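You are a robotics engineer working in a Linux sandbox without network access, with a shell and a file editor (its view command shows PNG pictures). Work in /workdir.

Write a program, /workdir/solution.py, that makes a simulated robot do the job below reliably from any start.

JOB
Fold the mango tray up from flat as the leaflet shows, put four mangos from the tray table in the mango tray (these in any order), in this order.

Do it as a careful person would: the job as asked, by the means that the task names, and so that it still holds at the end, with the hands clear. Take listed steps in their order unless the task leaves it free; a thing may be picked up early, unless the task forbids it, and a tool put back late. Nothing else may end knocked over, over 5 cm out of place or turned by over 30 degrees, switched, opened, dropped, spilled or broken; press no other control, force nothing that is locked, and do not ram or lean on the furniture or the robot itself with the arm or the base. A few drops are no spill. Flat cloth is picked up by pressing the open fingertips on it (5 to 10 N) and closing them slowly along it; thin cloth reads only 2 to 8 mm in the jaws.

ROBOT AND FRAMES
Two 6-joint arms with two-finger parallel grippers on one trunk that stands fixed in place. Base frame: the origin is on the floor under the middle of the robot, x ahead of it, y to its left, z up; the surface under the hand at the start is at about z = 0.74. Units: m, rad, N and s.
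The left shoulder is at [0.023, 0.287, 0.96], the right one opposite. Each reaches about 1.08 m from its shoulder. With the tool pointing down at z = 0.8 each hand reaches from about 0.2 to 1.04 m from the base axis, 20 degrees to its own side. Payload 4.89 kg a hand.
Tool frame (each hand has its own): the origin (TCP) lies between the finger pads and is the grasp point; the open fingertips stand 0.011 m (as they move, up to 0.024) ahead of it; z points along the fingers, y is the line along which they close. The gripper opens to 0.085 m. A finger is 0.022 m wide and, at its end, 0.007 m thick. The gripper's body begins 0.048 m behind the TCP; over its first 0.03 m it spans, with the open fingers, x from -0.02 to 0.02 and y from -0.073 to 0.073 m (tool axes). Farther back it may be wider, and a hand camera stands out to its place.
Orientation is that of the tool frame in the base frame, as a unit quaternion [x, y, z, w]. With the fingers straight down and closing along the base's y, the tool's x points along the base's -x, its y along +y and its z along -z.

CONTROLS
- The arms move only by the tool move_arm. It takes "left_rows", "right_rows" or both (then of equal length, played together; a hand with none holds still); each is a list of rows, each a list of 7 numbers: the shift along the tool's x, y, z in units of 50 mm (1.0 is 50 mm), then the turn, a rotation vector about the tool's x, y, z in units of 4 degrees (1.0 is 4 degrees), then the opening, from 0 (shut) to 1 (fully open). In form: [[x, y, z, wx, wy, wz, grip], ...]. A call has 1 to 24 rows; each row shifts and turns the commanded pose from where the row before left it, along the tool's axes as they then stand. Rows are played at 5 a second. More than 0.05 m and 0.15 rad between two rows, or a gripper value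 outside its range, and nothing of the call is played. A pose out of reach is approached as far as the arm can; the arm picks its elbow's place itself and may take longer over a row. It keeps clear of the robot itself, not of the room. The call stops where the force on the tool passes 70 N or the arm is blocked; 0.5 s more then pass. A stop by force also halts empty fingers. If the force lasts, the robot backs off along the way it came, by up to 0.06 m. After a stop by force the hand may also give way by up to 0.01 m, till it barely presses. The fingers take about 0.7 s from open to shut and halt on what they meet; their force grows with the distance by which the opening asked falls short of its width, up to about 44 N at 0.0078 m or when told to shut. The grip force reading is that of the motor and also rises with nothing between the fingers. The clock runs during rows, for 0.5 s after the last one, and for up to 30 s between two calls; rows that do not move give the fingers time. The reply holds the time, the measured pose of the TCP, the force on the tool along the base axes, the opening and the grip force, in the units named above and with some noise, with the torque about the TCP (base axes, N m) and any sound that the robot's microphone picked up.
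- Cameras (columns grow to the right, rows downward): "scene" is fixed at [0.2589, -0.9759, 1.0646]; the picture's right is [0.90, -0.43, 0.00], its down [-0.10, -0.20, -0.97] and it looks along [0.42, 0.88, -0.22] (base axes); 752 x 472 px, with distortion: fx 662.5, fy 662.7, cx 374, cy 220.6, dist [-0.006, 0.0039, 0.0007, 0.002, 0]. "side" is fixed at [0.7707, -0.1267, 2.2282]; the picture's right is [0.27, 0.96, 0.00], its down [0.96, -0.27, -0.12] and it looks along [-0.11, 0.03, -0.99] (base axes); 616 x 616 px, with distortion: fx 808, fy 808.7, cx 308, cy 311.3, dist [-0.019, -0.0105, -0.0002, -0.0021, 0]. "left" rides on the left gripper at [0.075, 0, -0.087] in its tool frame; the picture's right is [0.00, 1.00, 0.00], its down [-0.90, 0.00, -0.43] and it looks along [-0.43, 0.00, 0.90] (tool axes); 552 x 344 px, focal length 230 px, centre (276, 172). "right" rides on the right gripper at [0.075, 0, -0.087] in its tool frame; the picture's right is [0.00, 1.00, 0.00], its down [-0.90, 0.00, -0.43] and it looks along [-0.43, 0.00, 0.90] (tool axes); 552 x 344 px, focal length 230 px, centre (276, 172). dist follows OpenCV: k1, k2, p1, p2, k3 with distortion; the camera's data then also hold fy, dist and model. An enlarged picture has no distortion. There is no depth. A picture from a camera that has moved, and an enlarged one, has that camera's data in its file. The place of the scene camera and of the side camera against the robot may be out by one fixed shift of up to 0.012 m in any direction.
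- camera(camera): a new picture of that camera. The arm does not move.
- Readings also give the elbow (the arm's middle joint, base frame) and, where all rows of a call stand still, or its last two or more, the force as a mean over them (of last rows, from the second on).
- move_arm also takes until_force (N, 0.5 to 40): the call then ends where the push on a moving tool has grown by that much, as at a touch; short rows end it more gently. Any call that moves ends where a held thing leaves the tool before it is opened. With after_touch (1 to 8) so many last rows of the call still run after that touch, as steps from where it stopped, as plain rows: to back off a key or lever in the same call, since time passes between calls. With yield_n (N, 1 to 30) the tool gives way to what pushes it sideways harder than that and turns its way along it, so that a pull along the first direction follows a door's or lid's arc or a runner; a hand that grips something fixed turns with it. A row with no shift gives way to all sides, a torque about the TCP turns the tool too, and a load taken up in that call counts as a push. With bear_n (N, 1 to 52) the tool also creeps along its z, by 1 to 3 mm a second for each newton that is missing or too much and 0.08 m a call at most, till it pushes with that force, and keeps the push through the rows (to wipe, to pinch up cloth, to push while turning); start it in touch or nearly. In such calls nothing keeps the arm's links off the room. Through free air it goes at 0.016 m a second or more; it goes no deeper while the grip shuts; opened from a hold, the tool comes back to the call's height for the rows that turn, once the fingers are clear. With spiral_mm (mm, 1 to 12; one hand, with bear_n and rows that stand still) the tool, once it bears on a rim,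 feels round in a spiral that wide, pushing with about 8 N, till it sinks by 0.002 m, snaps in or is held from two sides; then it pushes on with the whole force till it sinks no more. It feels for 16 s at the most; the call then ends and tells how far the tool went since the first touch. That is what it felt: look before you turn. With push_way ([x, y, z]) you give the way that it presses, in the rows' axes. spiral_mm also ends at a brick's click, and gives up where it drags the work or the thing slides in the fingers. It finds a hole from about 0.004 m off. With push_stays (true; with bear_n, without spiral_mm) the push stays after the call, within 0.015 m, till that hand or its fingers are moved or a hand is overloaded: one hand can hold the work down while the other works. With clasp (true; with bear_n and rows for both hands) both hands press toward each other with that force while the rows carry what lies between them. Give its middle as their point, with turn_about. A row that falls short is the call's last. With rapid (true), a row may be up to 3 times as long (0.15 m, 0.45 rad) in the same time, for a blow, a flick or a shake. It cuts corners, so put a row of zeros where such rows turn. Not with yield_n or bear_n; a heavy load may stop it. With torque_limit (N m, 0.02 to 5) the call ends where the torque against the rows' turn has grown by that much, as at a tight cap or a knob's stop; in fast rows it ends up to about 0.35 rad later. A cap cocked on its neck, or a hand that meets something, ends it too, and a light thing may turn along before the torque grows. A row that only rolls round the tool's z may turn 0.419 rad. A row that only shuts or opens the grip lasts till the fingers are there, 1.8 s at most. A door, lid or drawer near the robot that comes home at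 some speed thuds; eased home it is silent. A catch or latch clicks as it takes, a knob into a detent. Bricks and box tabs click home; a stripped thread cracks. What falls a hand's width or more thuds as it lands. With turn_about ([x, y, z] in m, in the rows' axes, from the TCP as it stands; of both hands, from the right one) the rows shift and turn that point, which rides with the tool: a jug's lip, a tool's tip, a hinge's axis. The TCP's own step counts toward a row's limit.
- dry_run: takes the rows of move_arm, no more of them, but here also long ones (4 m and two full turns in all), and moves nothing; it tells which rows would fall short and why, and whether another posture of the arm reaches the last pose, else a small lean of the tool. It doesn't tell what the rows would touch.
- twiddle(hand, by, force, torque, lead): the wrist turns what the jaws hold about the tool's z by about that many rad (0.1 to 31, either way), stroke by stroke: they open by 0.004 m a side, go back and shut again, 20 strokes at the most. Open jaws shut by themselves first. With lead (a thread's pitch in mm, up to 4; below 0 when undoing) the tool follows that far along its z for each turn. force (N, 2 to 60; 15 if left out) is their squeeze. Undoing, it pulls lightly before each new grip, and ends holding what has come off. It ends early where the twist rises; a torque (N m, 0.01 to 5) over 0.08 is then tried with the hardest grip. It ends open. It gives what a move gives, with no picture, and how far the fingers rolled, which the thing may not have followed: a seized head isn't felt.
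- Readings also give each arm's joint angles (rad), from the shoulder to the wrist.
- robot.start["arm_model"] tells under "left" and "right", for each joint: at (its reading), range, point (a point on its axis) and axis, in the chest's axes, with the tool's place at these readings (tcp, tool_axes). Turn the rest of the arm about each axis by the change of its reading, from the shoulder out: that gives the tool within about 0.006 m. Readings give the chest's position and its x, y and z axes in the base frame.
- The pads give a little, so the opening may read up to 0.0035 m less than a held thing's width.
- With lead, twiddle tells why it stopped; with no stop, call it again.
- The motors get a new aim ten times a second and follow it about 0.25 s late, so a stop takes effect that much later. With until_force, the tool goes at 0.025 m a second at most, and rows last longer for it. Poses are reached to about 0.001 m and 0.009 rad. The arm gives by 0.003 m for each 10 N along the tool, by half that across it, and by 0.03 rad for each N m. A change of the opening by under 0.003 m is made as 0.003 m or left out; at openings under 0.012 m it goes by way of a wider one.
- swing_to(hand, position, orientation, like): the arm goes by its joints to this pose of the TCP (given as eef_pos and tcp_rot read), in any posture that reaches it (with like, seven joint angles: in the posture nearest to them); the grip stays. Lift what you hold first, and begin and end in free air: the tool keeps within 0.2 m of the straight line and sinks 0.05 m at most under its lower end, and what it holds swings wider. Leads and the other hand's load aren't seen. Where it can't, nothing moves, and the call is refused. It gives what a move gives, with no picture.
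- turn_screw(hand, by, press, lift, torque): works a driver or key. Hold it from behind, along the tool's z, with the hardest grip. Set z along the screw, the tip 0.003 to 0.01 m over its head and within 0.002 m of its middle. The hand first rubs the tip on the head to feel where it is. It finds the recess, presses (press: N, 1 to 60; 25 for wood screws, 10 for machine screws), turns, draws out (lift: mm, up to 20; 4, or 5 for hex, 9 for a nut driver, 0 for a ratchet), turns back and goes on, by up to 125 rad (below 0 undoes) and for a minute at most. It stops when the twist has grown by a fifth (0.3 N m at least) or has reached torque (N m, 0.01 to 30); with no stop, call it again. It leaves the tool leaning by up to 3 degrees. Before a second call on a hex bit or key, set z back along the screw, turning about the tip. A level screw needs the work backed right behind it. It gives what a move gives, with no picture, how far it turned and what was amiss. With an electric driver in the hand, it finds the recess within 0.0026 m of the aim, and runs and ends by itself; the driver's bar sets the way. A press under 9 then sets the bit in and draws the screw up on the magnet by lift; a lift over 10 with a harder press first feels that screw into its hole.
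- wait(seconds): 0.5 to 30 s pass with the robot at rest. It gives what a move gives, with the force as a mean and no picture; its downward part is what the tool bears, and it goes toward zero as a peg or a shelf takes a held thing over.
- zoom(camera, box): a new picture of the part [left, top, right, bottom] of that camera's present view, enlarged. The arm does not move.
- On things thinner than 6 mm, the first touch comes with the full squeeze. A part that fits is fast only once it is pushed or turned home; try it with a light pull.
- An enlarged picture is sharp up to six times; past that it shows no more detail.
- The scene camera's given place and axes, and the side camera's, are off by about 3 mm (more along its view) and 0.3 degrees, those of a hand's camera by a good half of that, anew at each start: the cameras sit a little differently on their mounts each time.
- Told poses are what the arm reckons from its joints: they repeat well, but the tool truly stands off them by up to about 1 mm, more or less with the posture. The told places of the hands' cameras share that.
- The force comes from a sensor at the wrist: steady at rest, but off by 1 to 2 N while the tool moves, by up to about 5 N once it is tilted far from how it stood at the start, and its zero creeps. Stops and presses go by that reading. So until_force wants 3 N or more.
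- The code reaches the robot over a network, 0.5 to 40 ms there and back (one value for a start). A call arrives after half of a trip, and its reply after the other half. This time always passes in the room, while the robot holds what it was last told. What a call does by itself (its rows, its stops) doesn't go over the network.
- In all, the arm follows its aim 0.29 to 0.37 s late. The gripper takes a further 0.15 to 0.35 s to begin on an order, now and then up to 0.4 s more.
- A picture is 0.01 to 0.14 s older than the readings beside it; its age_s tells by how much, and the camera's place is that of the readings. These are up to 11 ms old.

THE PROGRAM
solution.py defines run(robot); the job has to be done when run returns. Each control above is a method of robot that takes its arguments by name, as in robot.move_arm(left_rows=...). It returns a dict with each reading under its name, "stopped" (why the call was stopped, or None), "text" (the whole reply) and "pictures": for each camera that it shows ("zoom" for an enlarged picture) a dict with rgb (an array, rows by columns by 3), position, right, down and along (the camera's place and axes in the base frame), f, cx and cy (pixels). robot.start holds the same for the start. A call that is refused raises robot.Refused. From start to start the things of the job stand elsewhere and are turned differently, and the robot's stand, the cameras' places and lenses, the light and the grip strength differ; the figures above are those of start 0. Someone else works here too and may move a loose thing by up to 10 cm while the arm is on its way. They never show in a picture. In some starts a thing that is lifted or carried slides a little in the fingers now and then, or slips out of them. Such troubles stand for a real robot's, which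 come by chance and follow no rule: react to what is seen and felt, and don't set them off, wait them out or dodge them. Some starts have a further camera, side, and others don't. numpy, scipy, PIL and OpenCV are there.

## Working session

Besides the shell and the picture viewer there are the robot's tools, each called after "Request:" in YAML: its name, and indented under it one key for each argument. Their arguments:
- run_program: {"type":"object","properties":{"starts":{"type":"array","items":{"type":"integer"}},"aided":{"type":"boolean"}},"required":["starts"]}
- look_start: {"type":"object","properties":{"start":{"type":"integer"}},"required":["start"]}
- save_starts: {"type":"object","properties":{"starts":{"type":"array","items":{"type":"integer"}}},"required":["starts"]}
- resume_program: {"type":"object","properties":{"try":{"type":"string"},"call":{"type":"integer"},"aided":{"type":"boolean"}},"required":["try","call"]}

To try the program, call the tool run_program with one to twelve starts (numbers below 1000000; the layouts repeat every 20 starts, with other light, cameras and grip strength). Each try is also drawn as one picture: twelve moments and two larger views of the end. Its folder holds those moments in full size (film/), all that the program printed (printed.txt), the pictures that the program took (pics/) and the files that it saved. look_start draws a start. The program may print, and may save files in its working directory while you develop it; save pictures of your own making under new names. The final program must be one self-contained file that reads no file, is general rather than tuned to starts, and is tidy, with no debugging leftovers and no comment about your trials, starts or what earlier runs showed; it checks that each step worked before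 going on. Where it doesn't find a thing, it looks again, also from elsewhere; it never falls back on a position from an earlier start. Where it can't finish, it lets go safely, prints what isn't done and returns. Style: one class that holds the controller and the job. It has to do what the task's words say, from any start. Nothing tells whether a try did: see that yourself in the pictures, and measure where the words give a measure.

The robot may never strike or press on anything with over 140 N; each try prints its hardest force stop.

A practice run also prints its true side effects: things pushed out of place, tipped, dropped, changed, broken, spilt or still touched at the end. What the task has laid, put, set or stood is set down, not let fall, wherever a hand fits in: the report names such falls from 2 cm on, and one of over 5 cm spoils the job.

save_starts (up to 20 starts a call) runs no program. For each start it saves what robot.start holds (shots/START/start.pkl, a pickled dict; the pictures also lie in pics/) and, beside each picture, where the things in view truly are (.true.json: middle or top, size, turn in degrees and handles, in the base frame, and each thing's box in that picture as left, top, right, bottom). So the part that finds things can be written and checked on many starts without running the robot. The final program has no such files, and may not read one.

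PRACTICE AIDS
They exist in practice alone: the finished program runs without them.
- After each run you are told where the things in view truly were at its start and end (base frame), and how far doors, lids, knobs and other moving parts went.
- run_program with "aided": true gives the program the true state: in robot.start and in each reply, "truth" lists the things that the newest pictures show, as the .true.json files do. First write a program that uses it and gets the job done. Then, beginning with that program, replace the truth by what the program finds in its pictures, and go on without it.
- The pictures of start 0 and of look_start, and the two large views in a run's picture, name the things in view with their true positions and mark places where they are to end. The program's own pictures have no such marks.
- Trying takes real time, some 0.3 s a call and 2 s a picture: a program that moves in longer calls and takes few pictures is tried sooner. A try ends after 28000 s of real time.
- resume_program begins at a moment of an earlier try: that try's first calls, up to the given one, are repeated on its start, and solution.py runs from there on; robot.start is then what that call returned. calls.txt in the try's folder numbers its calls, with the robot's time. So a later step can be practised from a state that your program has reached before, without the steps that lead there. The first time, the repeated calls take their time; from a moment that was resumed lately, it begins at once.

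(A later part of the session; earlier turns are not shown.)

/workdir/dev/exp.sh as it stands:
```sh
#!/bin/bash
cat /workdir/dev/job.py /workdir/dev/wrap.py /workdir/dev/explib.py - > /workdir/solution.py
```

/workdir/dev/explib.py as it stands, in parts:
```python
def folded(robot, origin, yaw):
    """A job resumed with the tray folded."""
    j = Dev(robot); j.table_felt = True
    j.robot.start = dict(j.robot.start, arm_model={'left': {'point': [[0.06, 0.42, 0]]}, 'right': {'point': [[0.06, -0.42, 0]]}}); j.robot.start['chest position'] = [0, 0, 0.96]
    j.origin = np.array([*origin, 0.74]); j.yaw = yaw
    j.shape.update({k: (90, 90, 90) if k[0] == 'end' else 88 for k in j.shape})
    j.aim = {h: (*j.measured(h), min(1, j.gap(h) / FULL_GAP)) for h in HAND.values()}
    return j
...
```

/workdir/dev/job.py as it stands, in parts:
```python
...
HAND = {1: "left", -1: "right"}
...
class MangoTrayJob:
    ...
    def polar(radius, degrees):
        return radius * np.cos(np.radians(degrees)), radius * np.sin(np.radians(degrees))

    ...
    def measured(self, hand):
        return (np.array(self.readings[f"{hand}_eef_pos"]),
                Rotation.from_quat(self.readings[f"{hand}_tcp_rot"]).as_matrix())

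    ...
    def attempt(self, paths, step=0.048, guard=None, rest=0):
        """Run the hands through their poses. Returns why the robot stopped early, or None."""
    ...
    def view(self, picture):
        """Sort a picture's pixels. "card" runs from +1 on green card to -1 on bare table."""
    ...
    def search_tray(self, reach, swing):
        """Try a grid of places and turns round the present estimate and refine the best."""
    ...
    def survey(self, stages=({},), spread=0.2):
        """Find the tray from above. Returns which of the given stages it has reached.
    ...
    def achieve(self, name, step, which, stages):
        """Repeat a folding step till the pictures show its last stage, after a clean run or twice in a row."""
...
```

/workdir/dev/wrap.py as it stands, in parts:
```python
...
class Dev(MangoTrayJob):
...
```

View /workdir/runs/061_start555559/film.png

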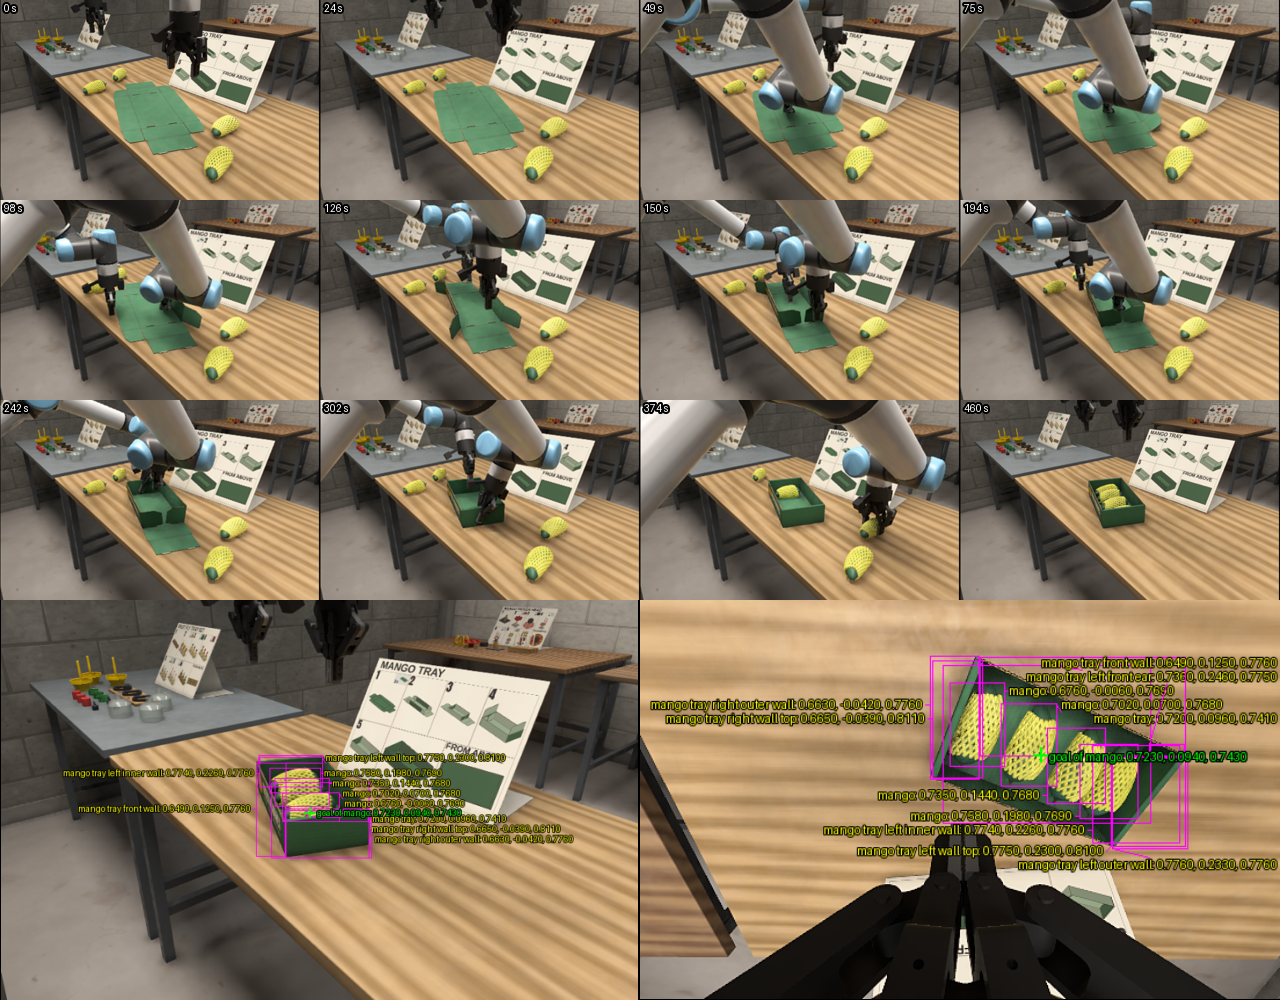

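```bash
cd /workdir; cat dev/explib.py | head -60; cat dev/job.py dev/wrap.py - > solution.py <<'E'
SNAP=False
def run(robot):
    j = Dev(robot)
    j.views = [j.view(robot.start["pictures"][h]) for h in HAND.values()]
    j.search_tray(0.3, 48); j.survey()
    for side, name in ((1, "back wall"), (-1, "front wall")):
        j.achieve(name, j.raise_wall, side,
                     [{("wall", side): wall, ("ear", side, 1): ear, ("ear", side, -1): ear}
                      for wall, ear in ((0, 0), (20, 0), (36, 0), (52, 0), (68, 0), (85, -38))])
E
```

```text
def folded(robot, origin, yaw):
    """A job resumed with the tray folded."""
    j = Dev(robot); j.table_felt = True
    j.robot.start = dict(j.robot.start, arm_model={'left': {'point': [[0.06, 0.42, 0]]}, 'right': {'point': [[0.06, -0.42, 0]]}}); j.robot.start['chest position'] = [0, 0, 0.96]
    j.origin = np.array([*origin, 0.74]); j.yaw = yaw
    j.shape.update({k: (90, 90, 90) if k[0] == 'end' else 88 for k in j.shape})
    j.aim = {h: (*j.measured(h), min(1, j.gap(h) / FULL_GAP)) for h in HAND.values()}
    return j
def loose(j, end):
    j.survey(spread=0.125)
    return min((m for m in j.mangos() if not j.is_inside(m['at']) and m['at'][1] * end > 0), key=lambda m: np.linalg.norm(m['at']))
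def shove(j, end, put, roll, start, goal, m=None):
    """Set a mango down and push it against something."""
    m = m or loose(j, end); j.stand_aside(-end); hand, _ = j.pick(m)
    j.carry(hand, put, roll=roll); j.set_down(hand, put, 0.0, roll=roll)
    j.move({hand: [j.pose(*start, 0.12, roll=roll), j.pose(*start, 0.02, roll=roll)]})
    j.attempt({hand: [j.pose(*goal, 0.02, roll=roll)]}, guard=6); j.move({hand: [j.pose(*start, 0.02, roll=roll)]}); j.withdraw()
```

Request:
run_program:
  starts: [123458,555559]
  aided: true

```text
start 123458: the program ran to its end; ended at 122 s after 80 calls; force stops 0; side effects: none; picture: runs/062_start123458/film.png
truly, at the start (base frame, m): mango tray middle [0.691, -0.127, 0.741], turned -95.0 degrees; mango middle [0.776, -0.417, 0.765], turned -10.0 degrees; mango tray inside top [0.695, -0.128, 0.743], turned -95.0 degrees; mango middle [0.792, 0.226, 0.765], turned -31.0 degrees; mango middle [0.589, 0.376, 0.765], turned -39.0 degrees; mango middle [0.566, -0.382, 0.765], turned 27.0 degrees; mango tray left inner wall middle [0.714, 0.13, 0.741], turned to 0.0 degrees (shut 90.0, open 0.0); mango tray left wall top middle [0.71, 0.093, 0.741], turned to 0.0 degrees (shut 90.0, open 0.0); mango tray left front ear middle [0.598, 0.061, 0.741], turned to 0.0 degrees (shut 90.0, open 0.0); mango tray left outer wall middle [0.707, 0.055, 0.741], turned to 0.0 degrees (shut 90.0, open 0.0); mango tray right inner wall middle [0.668, -0.385, 0.741], turned to 0.0 degrees (shut 90.0, open 0.0); mango tray right front ear middle [0.566, -0.297, 0.741], turned to 0.0 degrees (shut 90.0, open 0.0); mango tray right wall top middle [0.671, -0.347, 0.741], turned to 0.0 degrees (shut 90.0, open 0.0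); mango tray left back ear middle [0.816, 0.042, 0.741], turned to 0.0 degrees (shut 90.0, open 0.0); mango tray right outer wall middle [0.675, -0.31, 0.741], turned to 0.0 degrees (shut 90.0, open 0.0); mango tray front wall middle [0.58, -0.118, 0.741], turned to 0.0 degrees (shut 90.0, open 0.0)
truly, at the end (base frame, m): mango tray middle [0.691, -0.128, 0.742], turned -95.0 degrees; mango middle [0.553, -0.495, 0.765], turned 27.0 degrees; mango tray inside top [0.695, -0.128, 0.743], turned -95.0 degrees; mango middle [0.826, -0.42, 0.765], turned -11.0 degrees; mango middle [0.589, 0.376, 0.765], turned -39.0 degrees; mango middle [0.792, 0.226, 0.765], turned -31.0 degrees; mango tray left front ear middle [0.606, 0.054, 0.772], turned to -35.0 degrees (shut 90.0, open 0.0); mango tray right front ear middle [0.575, -0.292, 0.772], turned to -34.9 degrees (shut 90.0, open 0.0); mango tray right back ear middle [0.776, -0.309, 0.772], turned to -36.3 degrees (shut 90.0, open 0.0); mango tray right wall top middle [0.671, -0.348, 0.742], turned to -0.0 degrees (shut 90.0, open 0.0); mango tray right outer wall middle [0.674, -0.31, 0.742], turned to 0.0 degrees (shut 90.0, open 0.0); mango tray left outer wall middle [0.707, 0.055, 0.742], turned to 0.0 degrees (shut 90.0, open 0.0); mango tray right inner wall middle [0.668, -0.385, 0.742], turned to -0.0 degrees (shut 90.0, open 0.0); mango tray left wall top middle [0.711, 0.092, 0.742], turned to -0.0 degrees (shut 90.0, open 0.0); mango tray left back ear middle [0.807, 0.036, 0.772], turned to -36.4 degrees (shut 90.0, open 0.0); mango tray left inner wall middle [0.714, 0.129, 0.742], turned to -0.0 degrees (shut 90.0, open 0.0)
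truly, parts that move: mango tray left inner wall turns from 90 (shut) to 0 (open) degrees: 0 at the start, 0 to 0 on the way, -0 at the end; mango tray left wall top turns from 90 (shut) to 0 (open) degrees: 0 at the start, 0 to 0 on the way, -0 at the end; mango tray left front ear turns from 90 (shut) to 0 (open) degrees: 0 at the start, -72.5 to 0 on the way, -35 at the end; mango tray left outer wall turns from 90 (shut) to 0 (open) degrees: 0 at the start, 0 to 0 on the way, 0 at the end; mango tray right inner wall turns from 90 (shut) to 0 (open) degrees: 0 at the start, 0 to 0 on the way, -0 at the end; mango tray right front ear turns from 90 (shut) to 0 (open) degrees: 0 at the start, -72.5 to 0 on the way, -34.9 at the end; mango tray right wall top turns from 90 (shut) to 0 (open) degrees: 0 at the start, 0 to 0 on the way, -0 at the end; mango tray left back ear turns from 90 (shut) to 0 (open) degrees: 0 at the start, -77.9 to 0 on the way, -36.4 at the end

start 555559: the program ran to its end; ended at 99 s after 64 calls; force stops 0; side effects: none; picture: runs/062_start555559/film.png
truly, at the start (base frame, m): mango tray middle [0.712, 0.093, 0.741], turned -113.0 degrees; mango middle [0.793, -0.2, 0.765], turned -3.0 degrees; mango tray inside top [0.716, 0.092, 0.743], turned -113.0 degrees; mango middle [0.773, 0.478, 0.765], turned 32.0 degrees; mango middle [0.63, -0.304, 0.765], turned 16.0 degrees; mango middle [0.592, 0.393, 0.765], turned -3.0 degrees; mango tray right inner wall middle [0.612, -0.145, 0.741], turned to 0.0 degrees (shut 90.0, open 0.0); mango tray right wall top middle [0.627, -0.11, 0.741], turned to 0.0 degrees (shut 90.0, open 0.0); mango tray right outer wall middle [0.641, -0.076, 0.741], turned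 to 0.0 degrees (shut 90.0, open 0.0); mango tray right back ear middle [0.744, -0.115, 0.741], turned to 0.0 degrees (shut 90.0, open 0.0); mango tray right front ear middle [0.541, -0.03, 0.741], turned to 0.0 degrees (shut 90.0, open 0.0); mango tray left front ear middle [0.68, 0.302, 0.741], turned to 0.0 degrees (shut 90.0, open 0.0); mango tray left inner wall middle [0.812, 0.331, 0.741], turned to 0.0 degrees (shut 90.0, open 0.0); mango tray left wall top middle [0.797, 0.297, 0.741], turned to 0.0 degrees (shut 90.0, open 0.0); mango tray left outer wall middle [0.783, 0.262, 0.741], turned to 0.0 degrees (shut 90.0, open 0.0); mango tray back wall middle [0.815, 0.05, 0.741], turned to 0.0 degrees (shut 90.0, open 0.0)
truly, at the end (base frame, m): mango tray middle [0.712, 0.095, 0.742], turned -113.0 degrees; mango middle [0.803, -0.226, 0.765], turned -3.0 degrees; mango tray inside top [0.716, 0.094, 0.743], turned -113.0 degrees; mango middle [0.773, 0.478, 0.765], turned 32.0 degrees; mango middle [0.63, -0.304, 0.765], turned 16.0 degrees; mango middle [0.592, 0.393, 0.765], turned -3.0 degrees; mango tray left front ear middle [0.686, 0.294, 0.772], turned to -35.1 degrees (shut 90.0, open 0.0); mango tray right back ear middle [0.738, -0.102, 0.773], turned to -38.7 degrees (shut 90.0, open 0.0); mango tray right outer wall middle [0.641, -0.074, 0.742], turned to 0.1 degrees (shut 90.0, open 0.0); mango tray right wall top middle [0.627, -0.108, 0.742], turned to -0.1 degrees (shut 90.0, open 0.0); mango tray right front ear middle [0.552, -0.026, 0.772], turned to -35.2 degrees (shut 90.0, open 0.0); mango tray right inner wall middle [0.612, -0.143, 0.742], turned to -0.1 degrees (shut 90.0, open 0.0); mango tray front wall middle [0.637, 0.126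, 0.776], turned to 82.9 degrees (shut 90.0, open 0.0); mango tray left outer wall middle [0.783, 0.264, 0.742], turned to 0.0 degrees (shut 90.0, open 0.0); mango tray left wall top middle [0.797, 0.299, 0.742], turned to -0.0 degrees (shut 90.0, open 0.0); mango tray back wall middle [0.785, 0.065, 0.776], turned to 86.1 degrees (shut 90.0, open 0.0)
truly, parts that move: mango tray right inner wall turns from 90 (shut) to 0 (open) degrees: 0 at the start, -0.1 to 0 on the way, -0.1 at the end; mango tray right wall top turns from 90 (shut) to 0 (open) degrees: 0 at the start, -0.1 to 0 on the way, -0.1 at the end; mango tray right outer wall turns from 90 (shut) to 0 (open) degrees: 0 at the start, 0 to 0.7 on the way, 0.1 at the end; mango tray right back ear turns from 90 (shut) to 0 (open) degrees: 0 at the start, -78.8 to 0 on the way, -38.7 at the end; mango tray right front ear turns from 90 (shut) to 0 (open) degrees: 0 at the start, -73.1 to 0 on the way, -35.2 at the end; mango tray left front ear turns from 90 (shut) to 0 (open) degrees: 0 at the start, -73.1 to 0 on the way, -35.1 at the end; mango tray left inner wall turns from 90 (shut) to 0 (open) degrees: 0 at the start, 0 to 0 on the way, -0 at the end; mango tray left wall top turns from 90 (shut) to 0 (open) degrees: 0 at the start, 0 to 0 on the way, -0 at the end
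```

```bash
cd /workdir; cp dev/job.py solution.py; for s in 123458 555559; do echo == $s; awk '/^raise_wall/{p=1} /^withdraw/{p=0} p' runs/062_start$s/log.txt | grep -v 'fit\|look' | cut -c1-170; done
```

```text
== 123458
raise_wall #33 t46 1 0
hold_floor #33 t46 left (-0.035, 0.025) 30 (-8, None, 38) right (0.164, 0.015, 0)
  #34 t48 move_ n9 L[-34  25  95] F[1 1 0] g0.0/13 R[166  14  96] F[ 0  0 -1] g0.0/18 
  confirm bw=0 fw=0 lbe=0 lfe=0 liw=0 low=0 lwt=0 m[ 160 -279   25]@-6 m[ 71 362  25]@-26 m[-106 -377   25]@32 m[-144  494   25]@-34 rbe=0 row=0 tray[0 1 1] yaw-0.1 tilt0
  #37 t52 move_ n2 l[-35  26  95] F[1 1 1] g0.0/14 R[165  15  25] F[0 0 0] g0.0/18 
  #38 t55 move_ n16 l[-35  26  95] F[1 1 1] g0.0/14 R[164  15   0] F[0 0 1] g0.0/18 STOP stopped in row 11 (right hand): the force on the tool changed by as much as was a
  #39 t59 move_ n3 L[-35  26  10] F[1 0 1] g0.0/13 R[164  14   3] F[ 0  0 -1] g0.0/19 
  #40 t60 move_ n4 L[-35  25   4] F[-7  2 20] g0.0/13 R[163  14   0] F[1 0 1] g0.0/19 
  #41 t61 move_ n2 L[-35  25   4] F[-12   5  31] g0.0/14 r[163  15   0] F[1 0 1] g0.0/19 
  #42 t62 move_ n1 L[-35  25   3] F[-9  4 34] g0.0/14 r[163  15   0] F[1 0 1] g0.0/19 
  #43 t63 move_ n1 L[-35  25   3] F[-9  3 36] g0.0/14 r[163  15   0] F[1 0 1] g0.0/19 
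lift_edge #43 t63 right [1. 0. 0.] 0.14500000000000002 0.0685 22 76
  #44 t64 move_ n4 l[-35  25   3] F[-10   4  37] g0.0/14 R[157  15   1] F[10  1  0] g0.0/14 
  #45 t65 move_ n1 l[-35  25   3] F[-10   4  37] g0.0/13 R[157  15   1] F[21  3  0] g0.0/12 
  #46 t66 move_ n1 l[-35  25   3] F[-10   4  38] g0.0/14 R[157  14   1] F[21  3  0] g0.0/13 
  #47 t67 move_ n1 l[-35  25   4] F[-10   4  37] g0.0/13 R[157  14   1] F[21  3  0] g0.0/13 
  #48 t68 move_ n1 l[-35  25   3] F[-10   4  38] g0.0/13 R[156  14   0] F[21  3  1] g0.0/12 
  #49 t72 move_ n21 l[-35  25   3] F[-9  3 36] g0.0/13 R[108  14  87] F[1 0 0] g0.0/18 
  #50 t74 move_ n4 l[-35  25   3] F[-10   3  37] g0.0/14 R[157 -61  15] F[-1  0  2] g0.0/18 
  #51 t78 move_ n17 l[-35  25   3] F[-8  3 35] g0.0/14 R[ 36 -60  30] F[ 7  1 33] g0.0/13 
  #52 t79 move_ n1 l[-35  25   3] F[-8  3 35] g0.0/14 R[ 32 -60  21] F[-1  1 25] g0.0/13 
  #53 t82 move_ n8 l[-35  25   3] F[-9  3 37] g0.0/14 R[125 -61  60] F[0 0 1] g0.0/19 
raise_wall #58 t86 -1 0
hold_floor #58 t86 left (0.035, 0.025) 30 (8, None, 38) right (-0.164, 0.015, 0)
  #59 t90 move_ n8 L[36 26 94] F[0 1 0] g0.0/13 R[-163   15   96] F[0 0 1] g0.0/18 
  confirm bw=83 fw=0 lbe=-37 lfe=0 liw=-0 low=0 lwt=-0 m[ 162 -279   25]@-6 m[ 72 362  25]@-26 m[-103 -378   25]@32 m[-144  493   25]@-34 rbe=-37 rfe=0 tray[2 0 2] yaw0.1
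  #62 t95 move_ n3 L[35 25  9] F[0 1 0] g0.0/14 R[-165   15    3] F[0 0 1] g0.0/18 
  #63 t96 move_ n4 L[35 25  4] F[-8  4 22] g0.0/14 R[-165   15    0] F[1 0 2] g0.0/19 
  #64 t97 move_ n2 L[35 25  4] F[ 5  2 27] g0.0/13 r[-165   15    0] F[1 0 2] g0.0/19 
  #65 t98 move_ n1 L[35 25  4] F[ 5  0 32] g0.0/14 r[-165   15    0] F[1 0 2] g0.0/18 
  #66 t99 move_ n1 L[35 25  4] F[ 6  1 35] g0.0/14 r[-165   15    0] F[1 0 2] g0.0/18 
lift_edge #66 t99 right [-1. -0. -0.] 0.14500000000000002 0.0685 22 76
  #67 t100 move_ n4 l[35 25  4] F[ 8 -1 34] g0.0/13 R[-154   15    0] F[-4  0  3] g0.0/13 
  #68 t101 move_ n2 l[35 25  4] F[ 9 -1 33] g0.0/13 R[-154   15    0] F[-21  -1   8] g0.0/13 
  #69 t102 move_ n1 l[35 25  4] F[ 9 -1 34] g0.0/13 R[-154   15    0] F[-20   0   3] g0.0/13 
  #70 t103 move_ n1 l[35 25  4] F[ 9 -1 33] g0.0/13 R[-154   15    0] F[-20   0   3] g0.0/13 
  #71 t104 move_ n1 l[35 25  4] F[10 -1 33] g0.0/14 R[-154   15    0] F[-24   0   4] g0.0/13 
  #72 t108 move_ n21 l[33 25  4] F[ 9 -1 34] g0.0/13 R[-110   15   92] F[0 1 0] g0.0/18 
  #73 t110 move_ n4 l[33 25  4] F[ 8 -1 35] g0.0/14 R[-159  -60   14] F[0 0 0] g0.0/19 
  #74 t114 move_ n17 l[33 25  4] F[ 8 -1 34] g0.0/14 R[-34 -61  21] F[-12  -2  24] g0.0/13 
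  #75 t116 move_ n8 l[33 25  4] F[ 8 -1 34] g0.0/13 R[-126  -60   61] F[ 1  0 -1] g0.0/18 
== 555559
raise_wall #18 t24 1 0
hold_floor #18 t24 right (-0.035, -0.025) -30 (-8, None, 38) left (0.164, -0.015, 0)
  #19 t27 move_ n10 L[164 -15  94] F[0 0 0] g0.0/34 R[-34 -25  94] F[1 0 1] g0.0/34 
  confirm bw=0 fw=0 lbe=0 low=0 m[  75 -396   25]@38 m[ 205 -257   25]@19 m[-226  234   25]@19 m[-91 382  25]@54 rbe=0 rfe=0 riw=0 row=0 rwt=0 tray[0 3 1] yaw-0.6 tilt0
  #22 t31 move_ n2 L[163 -15  24] F[0 0 0] g0.0/34 r[-34 -23  94] F[1 0 1] g0.0/34 
  #23 t33 move_ n16 L[164 -15   0] F[0 0 1] g0.0/34 r[-34 -23  94] F[1 0 1] g0.0/34 STOP stopped in row 11 (left hand): the force on the tool changed by as much as was as
  #24 t38 move_ n3 L[164 -15   3] F[-1  0  0] g0.0/34 R[-35 -25   9] F[ 1 -1  2] g0.0/34 
  #25 t39 move_ n4 L[164 -15   0] F[1 0 2] g0.0/34 R[-35 -25   4] F[-4 -4 19] g0.0/34 
  #26 t40 move_ n2 l[163 -15   0] F[1 0 1] g0.0/33 R[-35 -25   3] F[-8 -6 30] g0.0/33 
  #27 t41 move_ n1 l[163 -15   0] F[0 0 1] g0.0/34 R[-35 -25   3] F[-9 -7 34] g0.0/33 
  #28 t42 move_ n1 l[163 -15   0] F[0 0 1] g0.0/34 R[-35 -25   3] F[-7 -8 36] g0.0/34 
lift_edge #28 t42 left [1. 0. 0.] 0.14500000000000002 0.0685 22 76
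  #29 t43 move_ n4 L[156 -15   0] F[10  2  2] g0.0/32 r[-35 -25   3] F[-8 -8 36] g0.0/34 
  #30 t44 move_ n1 L[155 -14   1] F[18  1  0] g0.0/32 r[-36 -24   4] F[-10  -6  36] g0.0/33 
  #31 t44 move_ n1 L[155 -14   1] F[20  1  0] g0.0/32 r[-36 -24   4] F[-10  -6  36] g0.0/34 
  #32 t45 move_ n1 L[155 -14   1] F[22  1  1] g0.0/32 r[-36 -24   4] F[-10  -6  36] g0.0/34 
  #33 t51 move_ n21 L[109 -14  88] F[1 1 0] g0.0/34 r[-35 -24   4] F[-9 -6 35] g0.0/34 
  #34 t52 move_ n4 L[159  60  14] F[0 0 0] g0.0/33 r[-34 -24   4] F[-10  -5  36] g0.0/33 
  #35 t56 move_ n17 L[39 61 30] F[10  0 31] g0.0/32 r[-34 -24   4] F[-8 -4 35] g0.0/33 
  #36 t57 move_ n1 L[35 61 21] F[ 4  0 25] g0.0/32 r[-34 -24   4] F[-8 -4 34] g0.0/34 
  #37 t58 move_ n1 L[35 61 20] F[ 2 -1 34] g0.0/31 r[-34 -24   4] F[-7 -3 33] g0.0/33 
  #38 t60 move_ n8 L[125  61  59] F[0 1 0] g0.0/34 r[-34 -24   4] F[-9 -5 35] g0.0/34 
raise_wall #43 t66 -1 0
hold_floor #43 t66 right (0.035, -0.025) -30 (8, None, 38) left (-0.164, -0.015, 0)
  #44 t68 move_ n7 L[-164  -17   96] F[1 0 0] g0.0/34 R[ 35 -26  95] F[0 0 0] g0.0/34 
  confirm bw=86 fw=0 lbe=-39 lfe=0 low=0 m[  77 -400   25]@39 m[ 207 -261   25]@20 m[-225  229   25]@20 m[-91 377  25]@55 rbe=-39 rfe=0 riw=-0 row=0 rwt=-0 tray[0 0 1] ya
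  #47 t73 move_ n3 L[-164  -15    3] F[0 1 0] g0.0/34 R[ 35 -25   9] F[ 0 -1  0] g0.0/34 
  #48 t74 move_ n4 L[-164  -15    0] F[0 0 3] g0.0/33 R[ 35 -25   4] F[-4 -4 19] g0.0/34 
  #49 t75 move_ n2 l[-164  -15    0] F[0 0 3] g0.0/34 R[ 35 -25   4] F[ 4 -6 28] g0.0/34 
  #50 t76 move_ n1 l[-164  -15    0] F[0 1 3] g0.0/34 R[ 35 -25   4] F[ 6 -5 33] g0.0/34 
  #51 t77 move_ n1 l[-164  -15    0] F[0 1 3] g0.0/34 R[ 35 -25   4] F[ 8 -5 36] g0.0/34 
lift_edge #51 t77 left [-1. -0. -0.] 0.14500000000000002 0.0685 22 76
  #52 t78 move_ n4 L[-156  -15    0] F[-8 -2  5] g0.0/32 r[ 35 -25   4] F[ 8 -5 36] g0.0/34 
  #53 t79 move_ n2 L[-156  -15    1] F[-21  -1   8] g0.0/32 r[ 35 -25   4] F[ 9 -5 35] g0.0/34 
  #54 t80 move_ n1 L[-156  -15    1] F[-20  -1   3] g0.0/32 r[ 35 -25   4] F[ 9 -5 35] g0.0/34 
  #55 t81 move_ n1 L[-156  -15    1] F[-22   0   3] g0.0/32 r[ 35 -25   4] F[ 9 -5 35] g0.0/34 
  #56 t86 move_ n21 L[-110  -15   92] F[ 0 -1  0] g0.0/34 r[ 36 -25   4] F[ 9 -4 36] g0.0/34 
  #57 t87 move_ n4 L[-158   60   15] F[ 0 -1  1] g0.0/33 r[ 36 -25   4] F[ 6 -5 37] g0.0/34 
  #58 t91 move_ n17 L[-33  60  21] F[-12  -3  25] g0.0/32 r[ 36 -25   4] F[ 7 -4 36] g0.0/34 
  #59 t93 move_ n8 L[-125   60   60] F[0 0 0] g0.0/33 r[ 36 -25   4] F[ 7 -5 36] g0.0/34 
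```

```bash
cd /workdir; cat > solution.py <<'E'
import numpy as np
def run(robot):
    s = robot.start
    for k in ('t','stopped','left_eef_pos','left_contact_force','left_moment','left_finger_gap','right_eef_pos','right_contact_force','right_moment','right_finger_gap'):
        print(k, s.get(k))
    print([l for l in s.get('text','').splitlines() if 'heard' in l])
    robot.camera(camera='left'); robot.camera(camera='right'); robot.camera(camera='scene')
E
```

```text
(no output)
```

Request:
resume_program:
  try: "061_start555559"
  call: 33
  aided: true

```text
start 555559: the program ran to its end; ended at 46 s after 3 calls; force stops 0; side effects: shop tray is still touched; shop tray back is still touched; picture: runs/063_start555559/film.png
truly, at the start (base frame, m): mango tray middle [0.712, 0.093, 0.741], turned -113.0 degrees; mango middle [0.793, -0.2, 0.765], turned -3.0 degrees; mango tray inside top [0.716, 0.092, 0.743], turned -113.0 degrees; mango middle [0.773, 0.478, 0.765], turned 32.0 degrees; mango middle [0.63, -0.304, 0.765], turned 16.0 degrees; mango middle [0.592, 0.393, 0.765], turned -3.0 degrees; mango tray right inner wall middle [0.612, -0.145, 0.741], turned to 0.0 degrees (shut 90.0, open 0.0); mango tray right wall top middle [0.627, -0.11, 0.741], turned to 0.0 degrees (shut 90.0, open 0.0); mango tray right outer wall middle [0.641, -0.076, 0.741], turned to 0.0 degrees (shut 90.0, open 0.0); mango tray right back ear middle [0.744, -0.115, 0.741], turned to 0.0 degrees (shut 90.0, open 0.0); mango tray right front ear middle [0.541, -0.03, 0.741], turned to 0.0 degrees (shut 90.0, open 0.0); mango tray left front ear middle [0.68, 0.302, 0.741], turned to 0.0 degrees (shut 90.0, open 0.0); mango tray left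 inner wall middle [0.812, 0.331, 0.741], turned to 0.0 degrees (shut 90.0, open 0.0); mango tray left wall top middle [0.797, 0.297, 0.741], turned to 0.0 degrees (shut 90.0, open 0.0); mango tray left outer wall middle [0.783, 0.262, 0.741], turned to 0.0 degrees (shut 90.0, open 0.0); mango tray back wall middle [0.815, 0.05, 0.741], turned to 0.0 degrees (shut 90.0, open 0.0)
truly, at the end (base frame, m): mango tray middle [0.712, 0.094, 0.741], turned -113.0 degrees; mango middle [0.805, -0.226, 0.765], turned -3.0 degrees; mango tray inside top [0.716, 0.092, 0.743], turned -113.0 degrees; mango middle [0.773, 0.478, 0.765], turned 32.0 degrees; mango middle [0.63, -0.304, 0.765], turned 16.0 degrees; mango middle [0.592, 0.393, 0.765], turned -3.0 degrees; mango tray back wall middle [0.815, 0.051, 0.741], turned to -0.0 degrees (shut 90.0, open 0.0); mango tray front wall middle [0.61, 0.137, 0.741], turned to 0.0 degrees (shut 90.0, open 0.0); mango tray right outer wall middle [0.642, -0.075, 0.741], turned to 0.0 degrees (shut 90.0, open 0.0); mango tray right front ear middle [0.542, -0.03, 0.741], turned to 0.0 degrees (shut 90.0, open 0.0); mango tray right back ear middle [0.744, -0.114, 0.742], turned to 0.0 degrees (shut 90.0, open 0.0); mango tray right wall top middle [0.627, -0.11, 0.742], turned to -0.0 degrees (shut 90.0, open 0.0); leaflet middle [1.044, 0.043, 0.873], turned -84.0 degrees; mango tray left back ear middle [0.883, 0.218, 0.742], turned to 0.0 degrees (shut 90.0, open 0.0); mango tray right inner wall middle [0.613, -0.145, 0.742], turned to -0.0 degrees (shut 90.0, open 0.0); mango tray left outer wall middle [0.783, 0.263, 0.741], turned to 0.0 degrees (shut 90.0, open 0.0)
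truly, parts that move: mango tray right inner wall turns from 90 (shut) to 0 (open) degrees: 0 at the start, 0 to 0 on the way, -0 at the end; mango tray right wall top turns from 90 (shut) to 0 (open) degrees: 0 at the start, 0 to 0 on the way, -0 at the end; mango tray right outer wall turns from 90 (shut) to 0 (open) degrees: 0 at the start, 0 to 0 on the way, 0 at the end; mango tray right back ear turns from 90 (shut) to 0 (open) degrees: 0 at the start, 0 to 0 on the way, 0 at the end; mango tray right front ear turns from 90 (shut) to 0 (open) degrees: 0 at the start, 0 to 0 on the way, 0 at the end; mango tray left front ear turns from 90 (shut) to 0 (open) degrees: 0 at the start, 0 to 0 on the way, 0 at the end; mango tray left inner wall turns from 90 (shut) to 0 (open) degrees: 0 at the start, 0 to 0 on the way, 0 at the end; mango tray left wall top turns from 90 (shut) to 0 (open) degrees: 0 at the start, 0 to 0 on the way, 0 at the end
t 46.3
stopped None
left_eef_pos [0.8493, 0.0181, 0.7643]
left_contact_force [20.1, -8.4, 2.4]
left_moment [-0.14, -0.51, 0.01]
left_finger_gap 0.0
right_eef_pos [0.6654, 0.0699, 0.7635]
right_contact_force [-11.7, -3.8, 38.4]
right_moment [0.21, 0.22, 0.11]
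right_finger_gap 0.0
[]
```

Request:
resume_program:
  try: "061_start555559"
  call: 34
  aided: true

```text
start 555559: the program ran to its end; ended at 47 s after 3 calls; force stops 1, the hardest at 70 N; side effects: shop tray is still touched; picture: runs/064_start555559/film.png
truly, at the start (base frame, m): mango tray middle [0.712, 0.093, 0.741], turned -113.0 degrees; mango middle [0.793, -0.2, 0.765], turned -3.0 degrees; mango tray inside top [0.716, 0.092, 0.743], turned -113.0 degrees; mango middle [0.773, 0.478, 0.765], turned 32.0 degrees; mango middle [0.63, -0.304, 0.765], turned 16.0 degrees; mango middle [0.592, 0.393, 0.765], turned -3.0 degrees; mango tray right inner wall middle [0.612, -0.145, 0.741], turned to 0.0 degrees (shut 90.0, open 0.0); mango tray right wall top middle [0.627, -0.11, 0.741], turned to 0.0 degrees (shut 90.0, open 0.0); mango tray right outer wall middle [0.641, -0.076, 0.741], turned to 0.0 degrees (shut 90.0, open 0.0); mango tray right back ear middle [0.744, -0.115, 0.741], turned to 0.0 degrees (shut 90.0, open 0.0); mango tray right front ear middle [0.541, -0.03, 0.741], turned to 0.0 degrees (shut 90.0, open 0.0); mango tray left front ear middle [0.68, 0.302, 0.741], turned to 0.0 degrees (shut 90.0, open 0.0); mango tray left inner wall middle [0.812, 0.331, 0.741], turned to 0.0 degrees (shut 90.0, open 0.0); mango tray left wall top middle [0.797, 0.297, 0.741], turned to 0.0 degrees (shut 90.0, open 0.0); mango tray left outer wall middle [0.783, 0.262, 0.741], turned to 0.0 degrees (shut 90.0, open 0.0); mango tray back wall middle [0.815, 0.05, 0.741], turned to 0.0 degrees (shut 90.0, open 0.0)
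truly, at the end (base frame, m): mango tray middle [0.709, 0.095, 0.741], turned -112.0 degrees; mango middle [0.805, -0.226, 0.765], turned -3.0 degrees; mango tray inside top [0.713, 0.093, 0.743], turned -112.0 degrees; mango middle [0.773, 0.478, 0.765], turned 32.0 degrees; mango middle [0.63, -0.304, 0.765], turned 16.0 degrees; mango middle [0.592, 0.393, 0.765], turned -3.0 degrees; mango tray back wall middle [0.813, 0.053, 0.742], turned to 0.7 degrees (shut 90.0, open 0.0); mango tray front wall middle [0.606, 0.136, 0.742], turned to 0.5 degrees (shut 90.0, open 0.0); mango tray right outer wall middle [0.641, -0.075, 0.742], turned to 0.1 degrees (shut 90.0, open 0.0); mango tray right front ear middle [0.54, -0.031, 0.742], turned to 0.4 degrees (shut 90.0, open 0.0); mango tray right back ear middle [0.744, -0.113, 0.742], turned to 0.0 degrees (shut 90.0, open 0.0); mango tray right wall top middle [0.627, -0.11, 0.742], turned to -0.0 degrees (shut 90.0, open 0.0); leaflet middle [1.044, 0.043, 0.873], turned -84.0 degrees; mango tray left back ear middle [0.879, 0.22, 0.742], turned to 0.1 degrees (shut 90.0, open 0.0); mango tray right inner wall middle [0.613, -0.145, 0.742], turned to -0.0 degrees (shut 90.0, open 0.0); mango tray left outer wall middle [0.778, 0.264, 0.742], turned to 0.1 degrees (shut 90.0, open 0.0)
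truly, parts that move: mango tray right inner wall turns from 90 (shut) to 0 (open) degrees: 0 at the start, 0 to 0 on the way, -0 at the end; mango tray right wall top turns from 90 (shut) to 0 (open) degrees: 0 at the start, 0 to 0 on the way, -0 at the end; mango tray right outer wall turns from 90 (shut) to 0 (open) degrees: 0 at the start, 0 to 0.2 on the way, 0.1 at the end; mango tray right back ear turns from 90 (shut) to 0 (open) degrees: 0 at the start, 0 to 0 on the way, 0 at the end; mango tray right front ear turns from 90 (shut) to 0 (open) degrees: 0 at the start, 0 to 0.4 on the way, 0.4 at the end; mango tray left front ear turns from 90 (shut) to 0 (open) degrees: 0 at the start, 0 to 0 on the way, 0 at the end; mango tray left inner wall turns from 90 (shut) to 0 (open) degrees: 0 at the start, 0 to 0 on the way, 0 at the end; mango tray left wall top turns from 90 (shut) to 0 (open) degrees: 0 at the start, 0 to 0 on the way, 0 at the end
t 47.4
stopped stopped in row 3 (right hand): the force on the tool passed its limit at 70 N (the readings are from after the stop); the commanded pose is now the measured one
left_eef_pos [0.8477, 0.0199, 0.7674]
left_contact_force [-0.8, 0.2, 0.0]
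left_moment [-0.03, -0.11, 0.0]
left_finger_gap 0.0
right_eef_pos [0.6651, 0.071, 0.7659]
right_contact_force [-0.5, 0.5, 8.6]
right_moment [0.0, 0.24, 0.09]
right_finger_gap 0.004
[]
```

```bash
cd /workdir; dev/exp.sh <<'E'
SNAP=False
def run(robot):
    j = folded(robot, (0.712, 0.094), -23)
    j.aim = {h: (*j.measured(h), 0.0) for h in HAND.values()}
    base = j.aim['left']; radius = 0.062
    for part in np.arange(1.5, 31, 1.5):
        out, up = j.polar(radius, part)
        p = (base[0] + j.axes @ (X * (out - radius) + Z * up), base[1], 0.0)
        if j.attempt({'left': [p]}): break
E
```

```text
(no output)
```

Request:
resume_program:
  try: "061_start555559"
  call: 33
  aided: true

```text
start 555559: the program ran to its end; ended at 62 s after 20 calls; force stops 0; side effects: shop tray is still touched; shop tray back is still touched; picture: runs/065_start555559/film.png
truly, at the start (base frame, m): mango tray middle [0.712, 0.093, 0.741], turned -113.0 degrees; mango middle [0.793, -0.2, 0.765], turned -3.0 degrees; mango tray inside top [0.716, 0.092, 0.743], turned -113.0 degrees; mango middle [0.773, 0.478, 0.765], turned 32.0 degrees; mango middle [0.63, -0.304, 0.765], turned 16.0 degrees; mango middle [0.592, 0.393, 0.765], turned -3.0 degrees; mango tray right inner wall middle [0.612, -0.145, 0.741], turned to 0.0 degrees (shut 90.0, open 0.0); mango tray right wall top middle [0.627, -0.11, 0.741], turned to 0.0 degrees (shut 90.0, open 0.0); mango tray right outer wall middle [0.641, -0.076, 0.741], turned to 0.0 degrees (shut 90.0, open 0.0); mango tray right back ear middle [0.744, -0.115, 0.741], turned to 0.0 degrees (shut 90.0, open 0.0); mango tray right front ear middle [0.541, -0.03, 0.741], turned to 0.0 degrees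 (shut 90.0, open 0.0); mango tray left front ear middle [0.68, 0.302, 0.741], turned to 0.0 degrees (shut 90.0, open 0.0); mango tray left inner wall middle [0.812, 0.331, 0.741], turned to 0.0 degrees (shut 90.0, open 0.0); mango tray left wall top middle [0.797, 0.297, 0.741], turned to 0.0 degrees (shut 90.0, open 0.0); mango tray left outer wall middle [0.783, 0.262, 0.741], turned to 0.0 degrees (shut 90.0, open 0.0); mango tray back wall middle [0.815, 0.05, 0.741], turned to 0.0 degrees (shut 90.0, open 0.0)
truly, at the end (base frame, m): mango tray middle [0.712, 0.095, 0.741], turned -113.0 degrees; mango middle [0.805, -0.226, 0.765], turned -3.0 degrees; mango tray inside top [0.715, 0.093, 0.743], turned -113.0 degrees; mango middle [0.773, 0.478, 0.765], turned 32.0 degrees; mango middle [0.63, -0.304, 0.765], turned 16.0 degrees; mango middle [0.592, 0.393, 0.765], turned -3.0 degrees; mango tray back wall middle [0.811, 0.053, 0.757], turned to 27.3 degrees (shut 90.0, open 0.0); mango tray front wall middle [0.609, 0.137, 0.741], turned to 0.0 degrees (shut 90.0, open 0.0); mango tray right outer wall middle [0.641, -0.074, 0.741], turned to 0.0 degrees (shut 90.0, open 0.0); mango tray right front ear middle [0.541, -0.029, 0.742], turned to 0.0 degrees (shut 90.0, open 0.0); mango tray right back ear middle [0.74, -0.112, 0.757], turned to 0.0 degrees (shut 90.0, open 0.0); mango tray right wall top middle [0.627, -0.109, 0.742], turned to -0.0 degrees (shut 90.0, open 0.0); leaflet middle [1.044, 0.043, 0.873], turned -84.0 degrees; mango tray left back ear middle [0.879, 0.22, 0.757], turned to 0.0 degrees (shut 90.0, open 0.0); mango tray right inner wall middle [0.612, -0.144, 0.742], turned to -0.0 degrees (shut 90.0, open 0.0); mango tray left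 outer wall middle [0.782, 0.264, 0.741], turned to 0.0 degrees (shut 90.0, open 0.0)
truly, parts that move: mango tray right inner wall turns from 90 (shut) to 0 (open) degrees: 0 at the start, 0 to 0 on the way, -0 at the end; mango tray right wall top turns from 90 (shut) to 0 (open) degrees: 0 at the start, 0 to 0 on the way, -0 at the end; mango tray right outer wall turns from 90 (shut) to 0 (open) degrees: 0 at the start, 0 to 0 on the way, 0 at the end; mango tray right back ear turns from 90 (shut) to 0 (open) degrees: 0 at the start, 0 to 0 on the way, 0 at the end; mango tray right front ear turns from 90 (shut) to 0 (open) degrees: 0 at the start, 0 to 0 on the way, 0 at the end; mango tray left front ear turns from 90 (shut) to 0 (open) degrees: 0 at the start, 0 to 0 on the way, 0 at the end; mango tray left inner wall turns from 90 (shut) to 0 (open) degrees: 0 at the start, 0 to 0 on the way, 0 at the end; mango tray left wall top turns from 90 (shut) to 0 (open) degrees: 0 at the start, 0 to 0 on the way, 0 at the end
```

```bash
cd /workdir; cat $(ls -d runs/06*_start555559 | tail -1)/log.txt
```

```text
  #1 t47 move_ n1 L[157 -16   1] F[23  0  0] g0.0/32 r[-34 -28   3] F[-10  -8  39] g0.0/34 
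  #2 t48 move_ n1 L[157 -16   3] F[23  0 -1] g0.0/32 r[-34 -28   3] F[-9 -9 39] g0.0/34 
  #3 t49 move_ n1 L[156 -16   5] F[22  0  0] g0.0/32 r[-34 -28   3] F[-9 -8 38] g0.0/33 
  #4 t50 move_ n1 L[156 -16   6] F[22  0  0] g0.0/32 r[-34 -28   3] F[-9 -8 38] g0.0/34 
  #5 t50 move_ n1 L[156 -16   8] F[22  1  0] g0.0/32 r[-34 -28   3] F[-9 -8 39] g0.0/34 
  #6 t51 move_ n1 L[156 -16   9] F[22  1 -1] g0.0/32 r[-34 -28   3] F[-9 -8 38] g0.0/34 
  #7 t52 move_ n1 L[155 -16  11] F[22  1 -1] g0.0/32 r[-34 -28   3] F[-10  -8  39] g0.0/34 
  #8 t53 move_ n1 L[155 -16  13] F[22  1 -1] g0.0/32 r[-34 -28   3] F[-10  -8  38] g0.0/34 
  #9 t54 move_ n1 L[155 -16  14] F[22  0 -1] g0.0/32 r[-34 -28   3] F[-10  -8  39] g0.0/34 
  #10 t54 move_ n1 L[155 -16  15] F[23  0 -1] g0.0/32 r[-34 -28   3] F[-10  -8  38] g0.0/34 
  #11 t55 move_ n1 L[154 -16  16] F[22  0 -1] g0.0/32 r[-34 -28   3] F[-10  -8  39] g0.0/34 
  #12 t56 move_ n1 L[154 -16  18] F[22  0 -1] g0.0/32 r[-35 -28   3] F[-10  -8  38] g0.0/34 
  #13 t57 move_ n1 L[153 -15  20] F[22  0  0] g0.0/32 r[-35 -28   3] F[-10  -7  39] g0.0/34 
  #14 t57 move_ n1 L[153 -15  22] F[21  1  0] g0.0/32 r[-35 -28   3] F[-10  -8  38] g0.0/34 
  #15 t58 move_ n1 L[152 -15  24] F[20  2  1] g0.0/32 r[-35 -28   3] F[-10  -8  38] g0.0/33 
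  #16 t59 move_ n1 L[151 -16  26] F[20  1  1] g0.0/32 r[-35 -28   3] F[-10  -8  38] g0.0/34 
  #17 t60 move_ n1 L[151 -16  28] F[20  3  2] g0.0/31 r[-35 -28   3] F[-10  -8  38] g0.0/34 
  #18 t61 move_ n1 L[150 -16  29] F[20  1  2] g0.0/32 r[-35 -28   3] F[-10  -7  38] g0.0/34 
  #19 t61 move_ n1 L[149 -16  31] F[20  2  3] g0.0/32 r[-35 -28   3] F[-10  -7  39] g0.0/34 
  #20 t62 move_ n1 L[149 -16  32] F[20  0  3] g0.0/32 r[-35 -28   3] F[-10  -7  38] g0.0/34 
```

```bash
cd /workdir; dev/exp.sh <<'E'
SNAP=False
def run(robot):
    y = robot.start['left_eef_pos'][1]
    first = y > 0
    j = folded(robot, (0.712, 0.094), -23) if first else folded(robot, (0.692, -0.127), -5)
    hand, out_dir = ('left', X) if first else ('right', -X)
    j.aim = {h: (*j.measured(h), 0.0) for h in HAND.values()}
    base = j.aim[hand]; radius = 0.062
    def at(part):
        out, up = j.polar(radius, part)
        return (base[0] + j.axes @ (out_dir * (out - radius) + Z * up), base[1], 0.0)
    for k in range(15):
        if j.attempt({hand: [at(a) for a in (4, 8, 12, 16)]}): break
        if j.attempt({hand: [at(a) for a in (12, 8, 4, 0)]}): break
    print('cycles', k)
E
```

```text
(no output)
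```

Request:
resume_program:
  try: "061_start555559"
  call: 33
  aided: true

```text
start 555559: the program ran to its end; ended at 88 s after 30 calls; force stops 0; side effects: shop tray is still touched; shop tray back is still touched; picture: runs/066_start555559/film.png
truly, at the start (base frame, m): mango tray middle [0.712, 0.093, 0.741], turned -113.0 degrees; mango middle [0.793, -0.2, 0.765], turned -3.0 degrees; mango tray inside top [0.716, 0.092, 0.743], turned -113.0 degrees; mango middle [0.773, 0.478, 0.765], turned 32.0 degrees; mango middle [0.63, -0.304, 0.765], turned 16.0 degrees; mango middle [0.592, 0.393, 0.765], turned -3.0 degrees; mango tray right inner wall middle [0.612, -0.145, 0.741], turned to 0.0 degrees (shut 90.0, open 0.0); mango tray right wall top middle [0.627, -0.11, 0.741], turned to 0.0 degrees (shut 90.0, open 0.0); mango tray right outer wall middle [0.641, -0.076, 0.741], turned to 0.0 degrees (shut 90.0, open 0.0); mango tray right back ear middle [0.744, -0.115, 0.741], turned to 0.0 degrees (shut 90.0, open 0.0); mango tray right front ear middle [0.541, -0.03, 0.741], turned to 0.0 degrees (shut 90.0, open 0.0); mango tray left front ear middle [0.68, 0.302, 0.741], turned to 0.0 degrees (shut 90.0, open 0.0); mango tray left inner wall middle [0.812, 0.331, 0.741], turned to 0.0 degrees (shut 90.0, open 0.0); mango tray left wall top middle [0.797, 0.297, 0.741], turned to 0.0 degrees (shut 90.0, open 0.0); mango tray left outer wall middle [0.783, 0.262, 0.741], turned to 0.0 degrees (shut 90.0, open 0.0); mango tray back wall middle [0.815, 0.05, 0.741], turned to 0.0 degrees (shut 90.0, open 0.0)
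truly, at the end (base frame, m): mango tray middle [0.711, 0.095, 0.741], turned -113.0 degrees; mango middle [0.805, -0.226, 0.765], turned -3.0 degrees; mango tray inside top [0.715, 0.094, 0.743], turned -113.0 degrees; mango middle [0.773, 0.478, 0.765], turned 32.0 degrees; mango middle [0.63, -0.304, 0.765], turned 16.0 degrees; mango middle [0.592, 0.393, 0.765], turned -3.0 degrees; mango tray back wall middle [0.814, 0.053, 0.742], turned to 0.0 degrees (shut 90.0, open 0.0); mango tray front wall middle [0.608, 0.138, 0.741], turned to 0.0 degrees (shut 90.0, open 0.0); mango tray right outer wall middle [0.641, -0.074, 0.741], turned to 0.0 degrees (shut 90.0, open 0.0); mango tray right front ear middle [0.541, -0.029, 0.742], turned to 0.0 degrees (shut 90.0, open 0.0); mango tray right back ear middle [0.743, -0.113, 0.742], turned to 0.0 degrees (shut 90.0, open 0.0); mango tray right wall top middle [0.626, -0.109, 0.742], turned to -0.0 degrees (shut 90.0, open 0.0); leaflet middle [1.044, 0.043, 0.873], turned -84.0 degrees; mango tray left back ear middle [0.881, 0.219, 0.742], turned to 0.0 degrees (shut 90.0, open 0.0); mango tray right inner wall middle [0.612, -0.143, 0.742], turned to -0.0 degrees (shut 90.0, open 0.0); mango tray left outer wall middle [0.781, 0.264, 0.741], turned to 0.0 degrees (shut 90.0, open 0.0)
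truly, parts that move: mango tray right inner wall turns from 90 (shut) to 0 (open) degrees: 0 at the start, 0 to 0 on the way, -0 at the end; mango tray right wall top turns from 90 (shut) to 0 (open) degrees: 0 at the start, 0 to 0 on the way, -0 at the end; mango tray right outer wall turns from 90 (shut) to 0 (open) degrees: 0 at the start, 0 to 0 on the way, 0 at the end; mango tray right back ear turns from 90 (shut) to 0 (open) degrees: 0 at the start, 0 to 0 on the way, 0 at the end; mango tray right front ear turns from 90 (shut) to 0 (open) degrees: 0 at the start, 0 to 0 on the way, 0 at the end; mango tray left front ear turns from 90 (shut) to 0 (open) degrees: 0 at the start, 0 to 0 on the way, 0 at the end; mango tray left inner wall turns from 90 (shut) to 0 (open) degrees: 0 at the start, 0 to 0 on the way, 0 at the end; mango tray left wall top turns from 90 (shut) to 0 (open) degrees: 0 at the start, 0 to 0 on the way, 0 at the end
cycles 14
```

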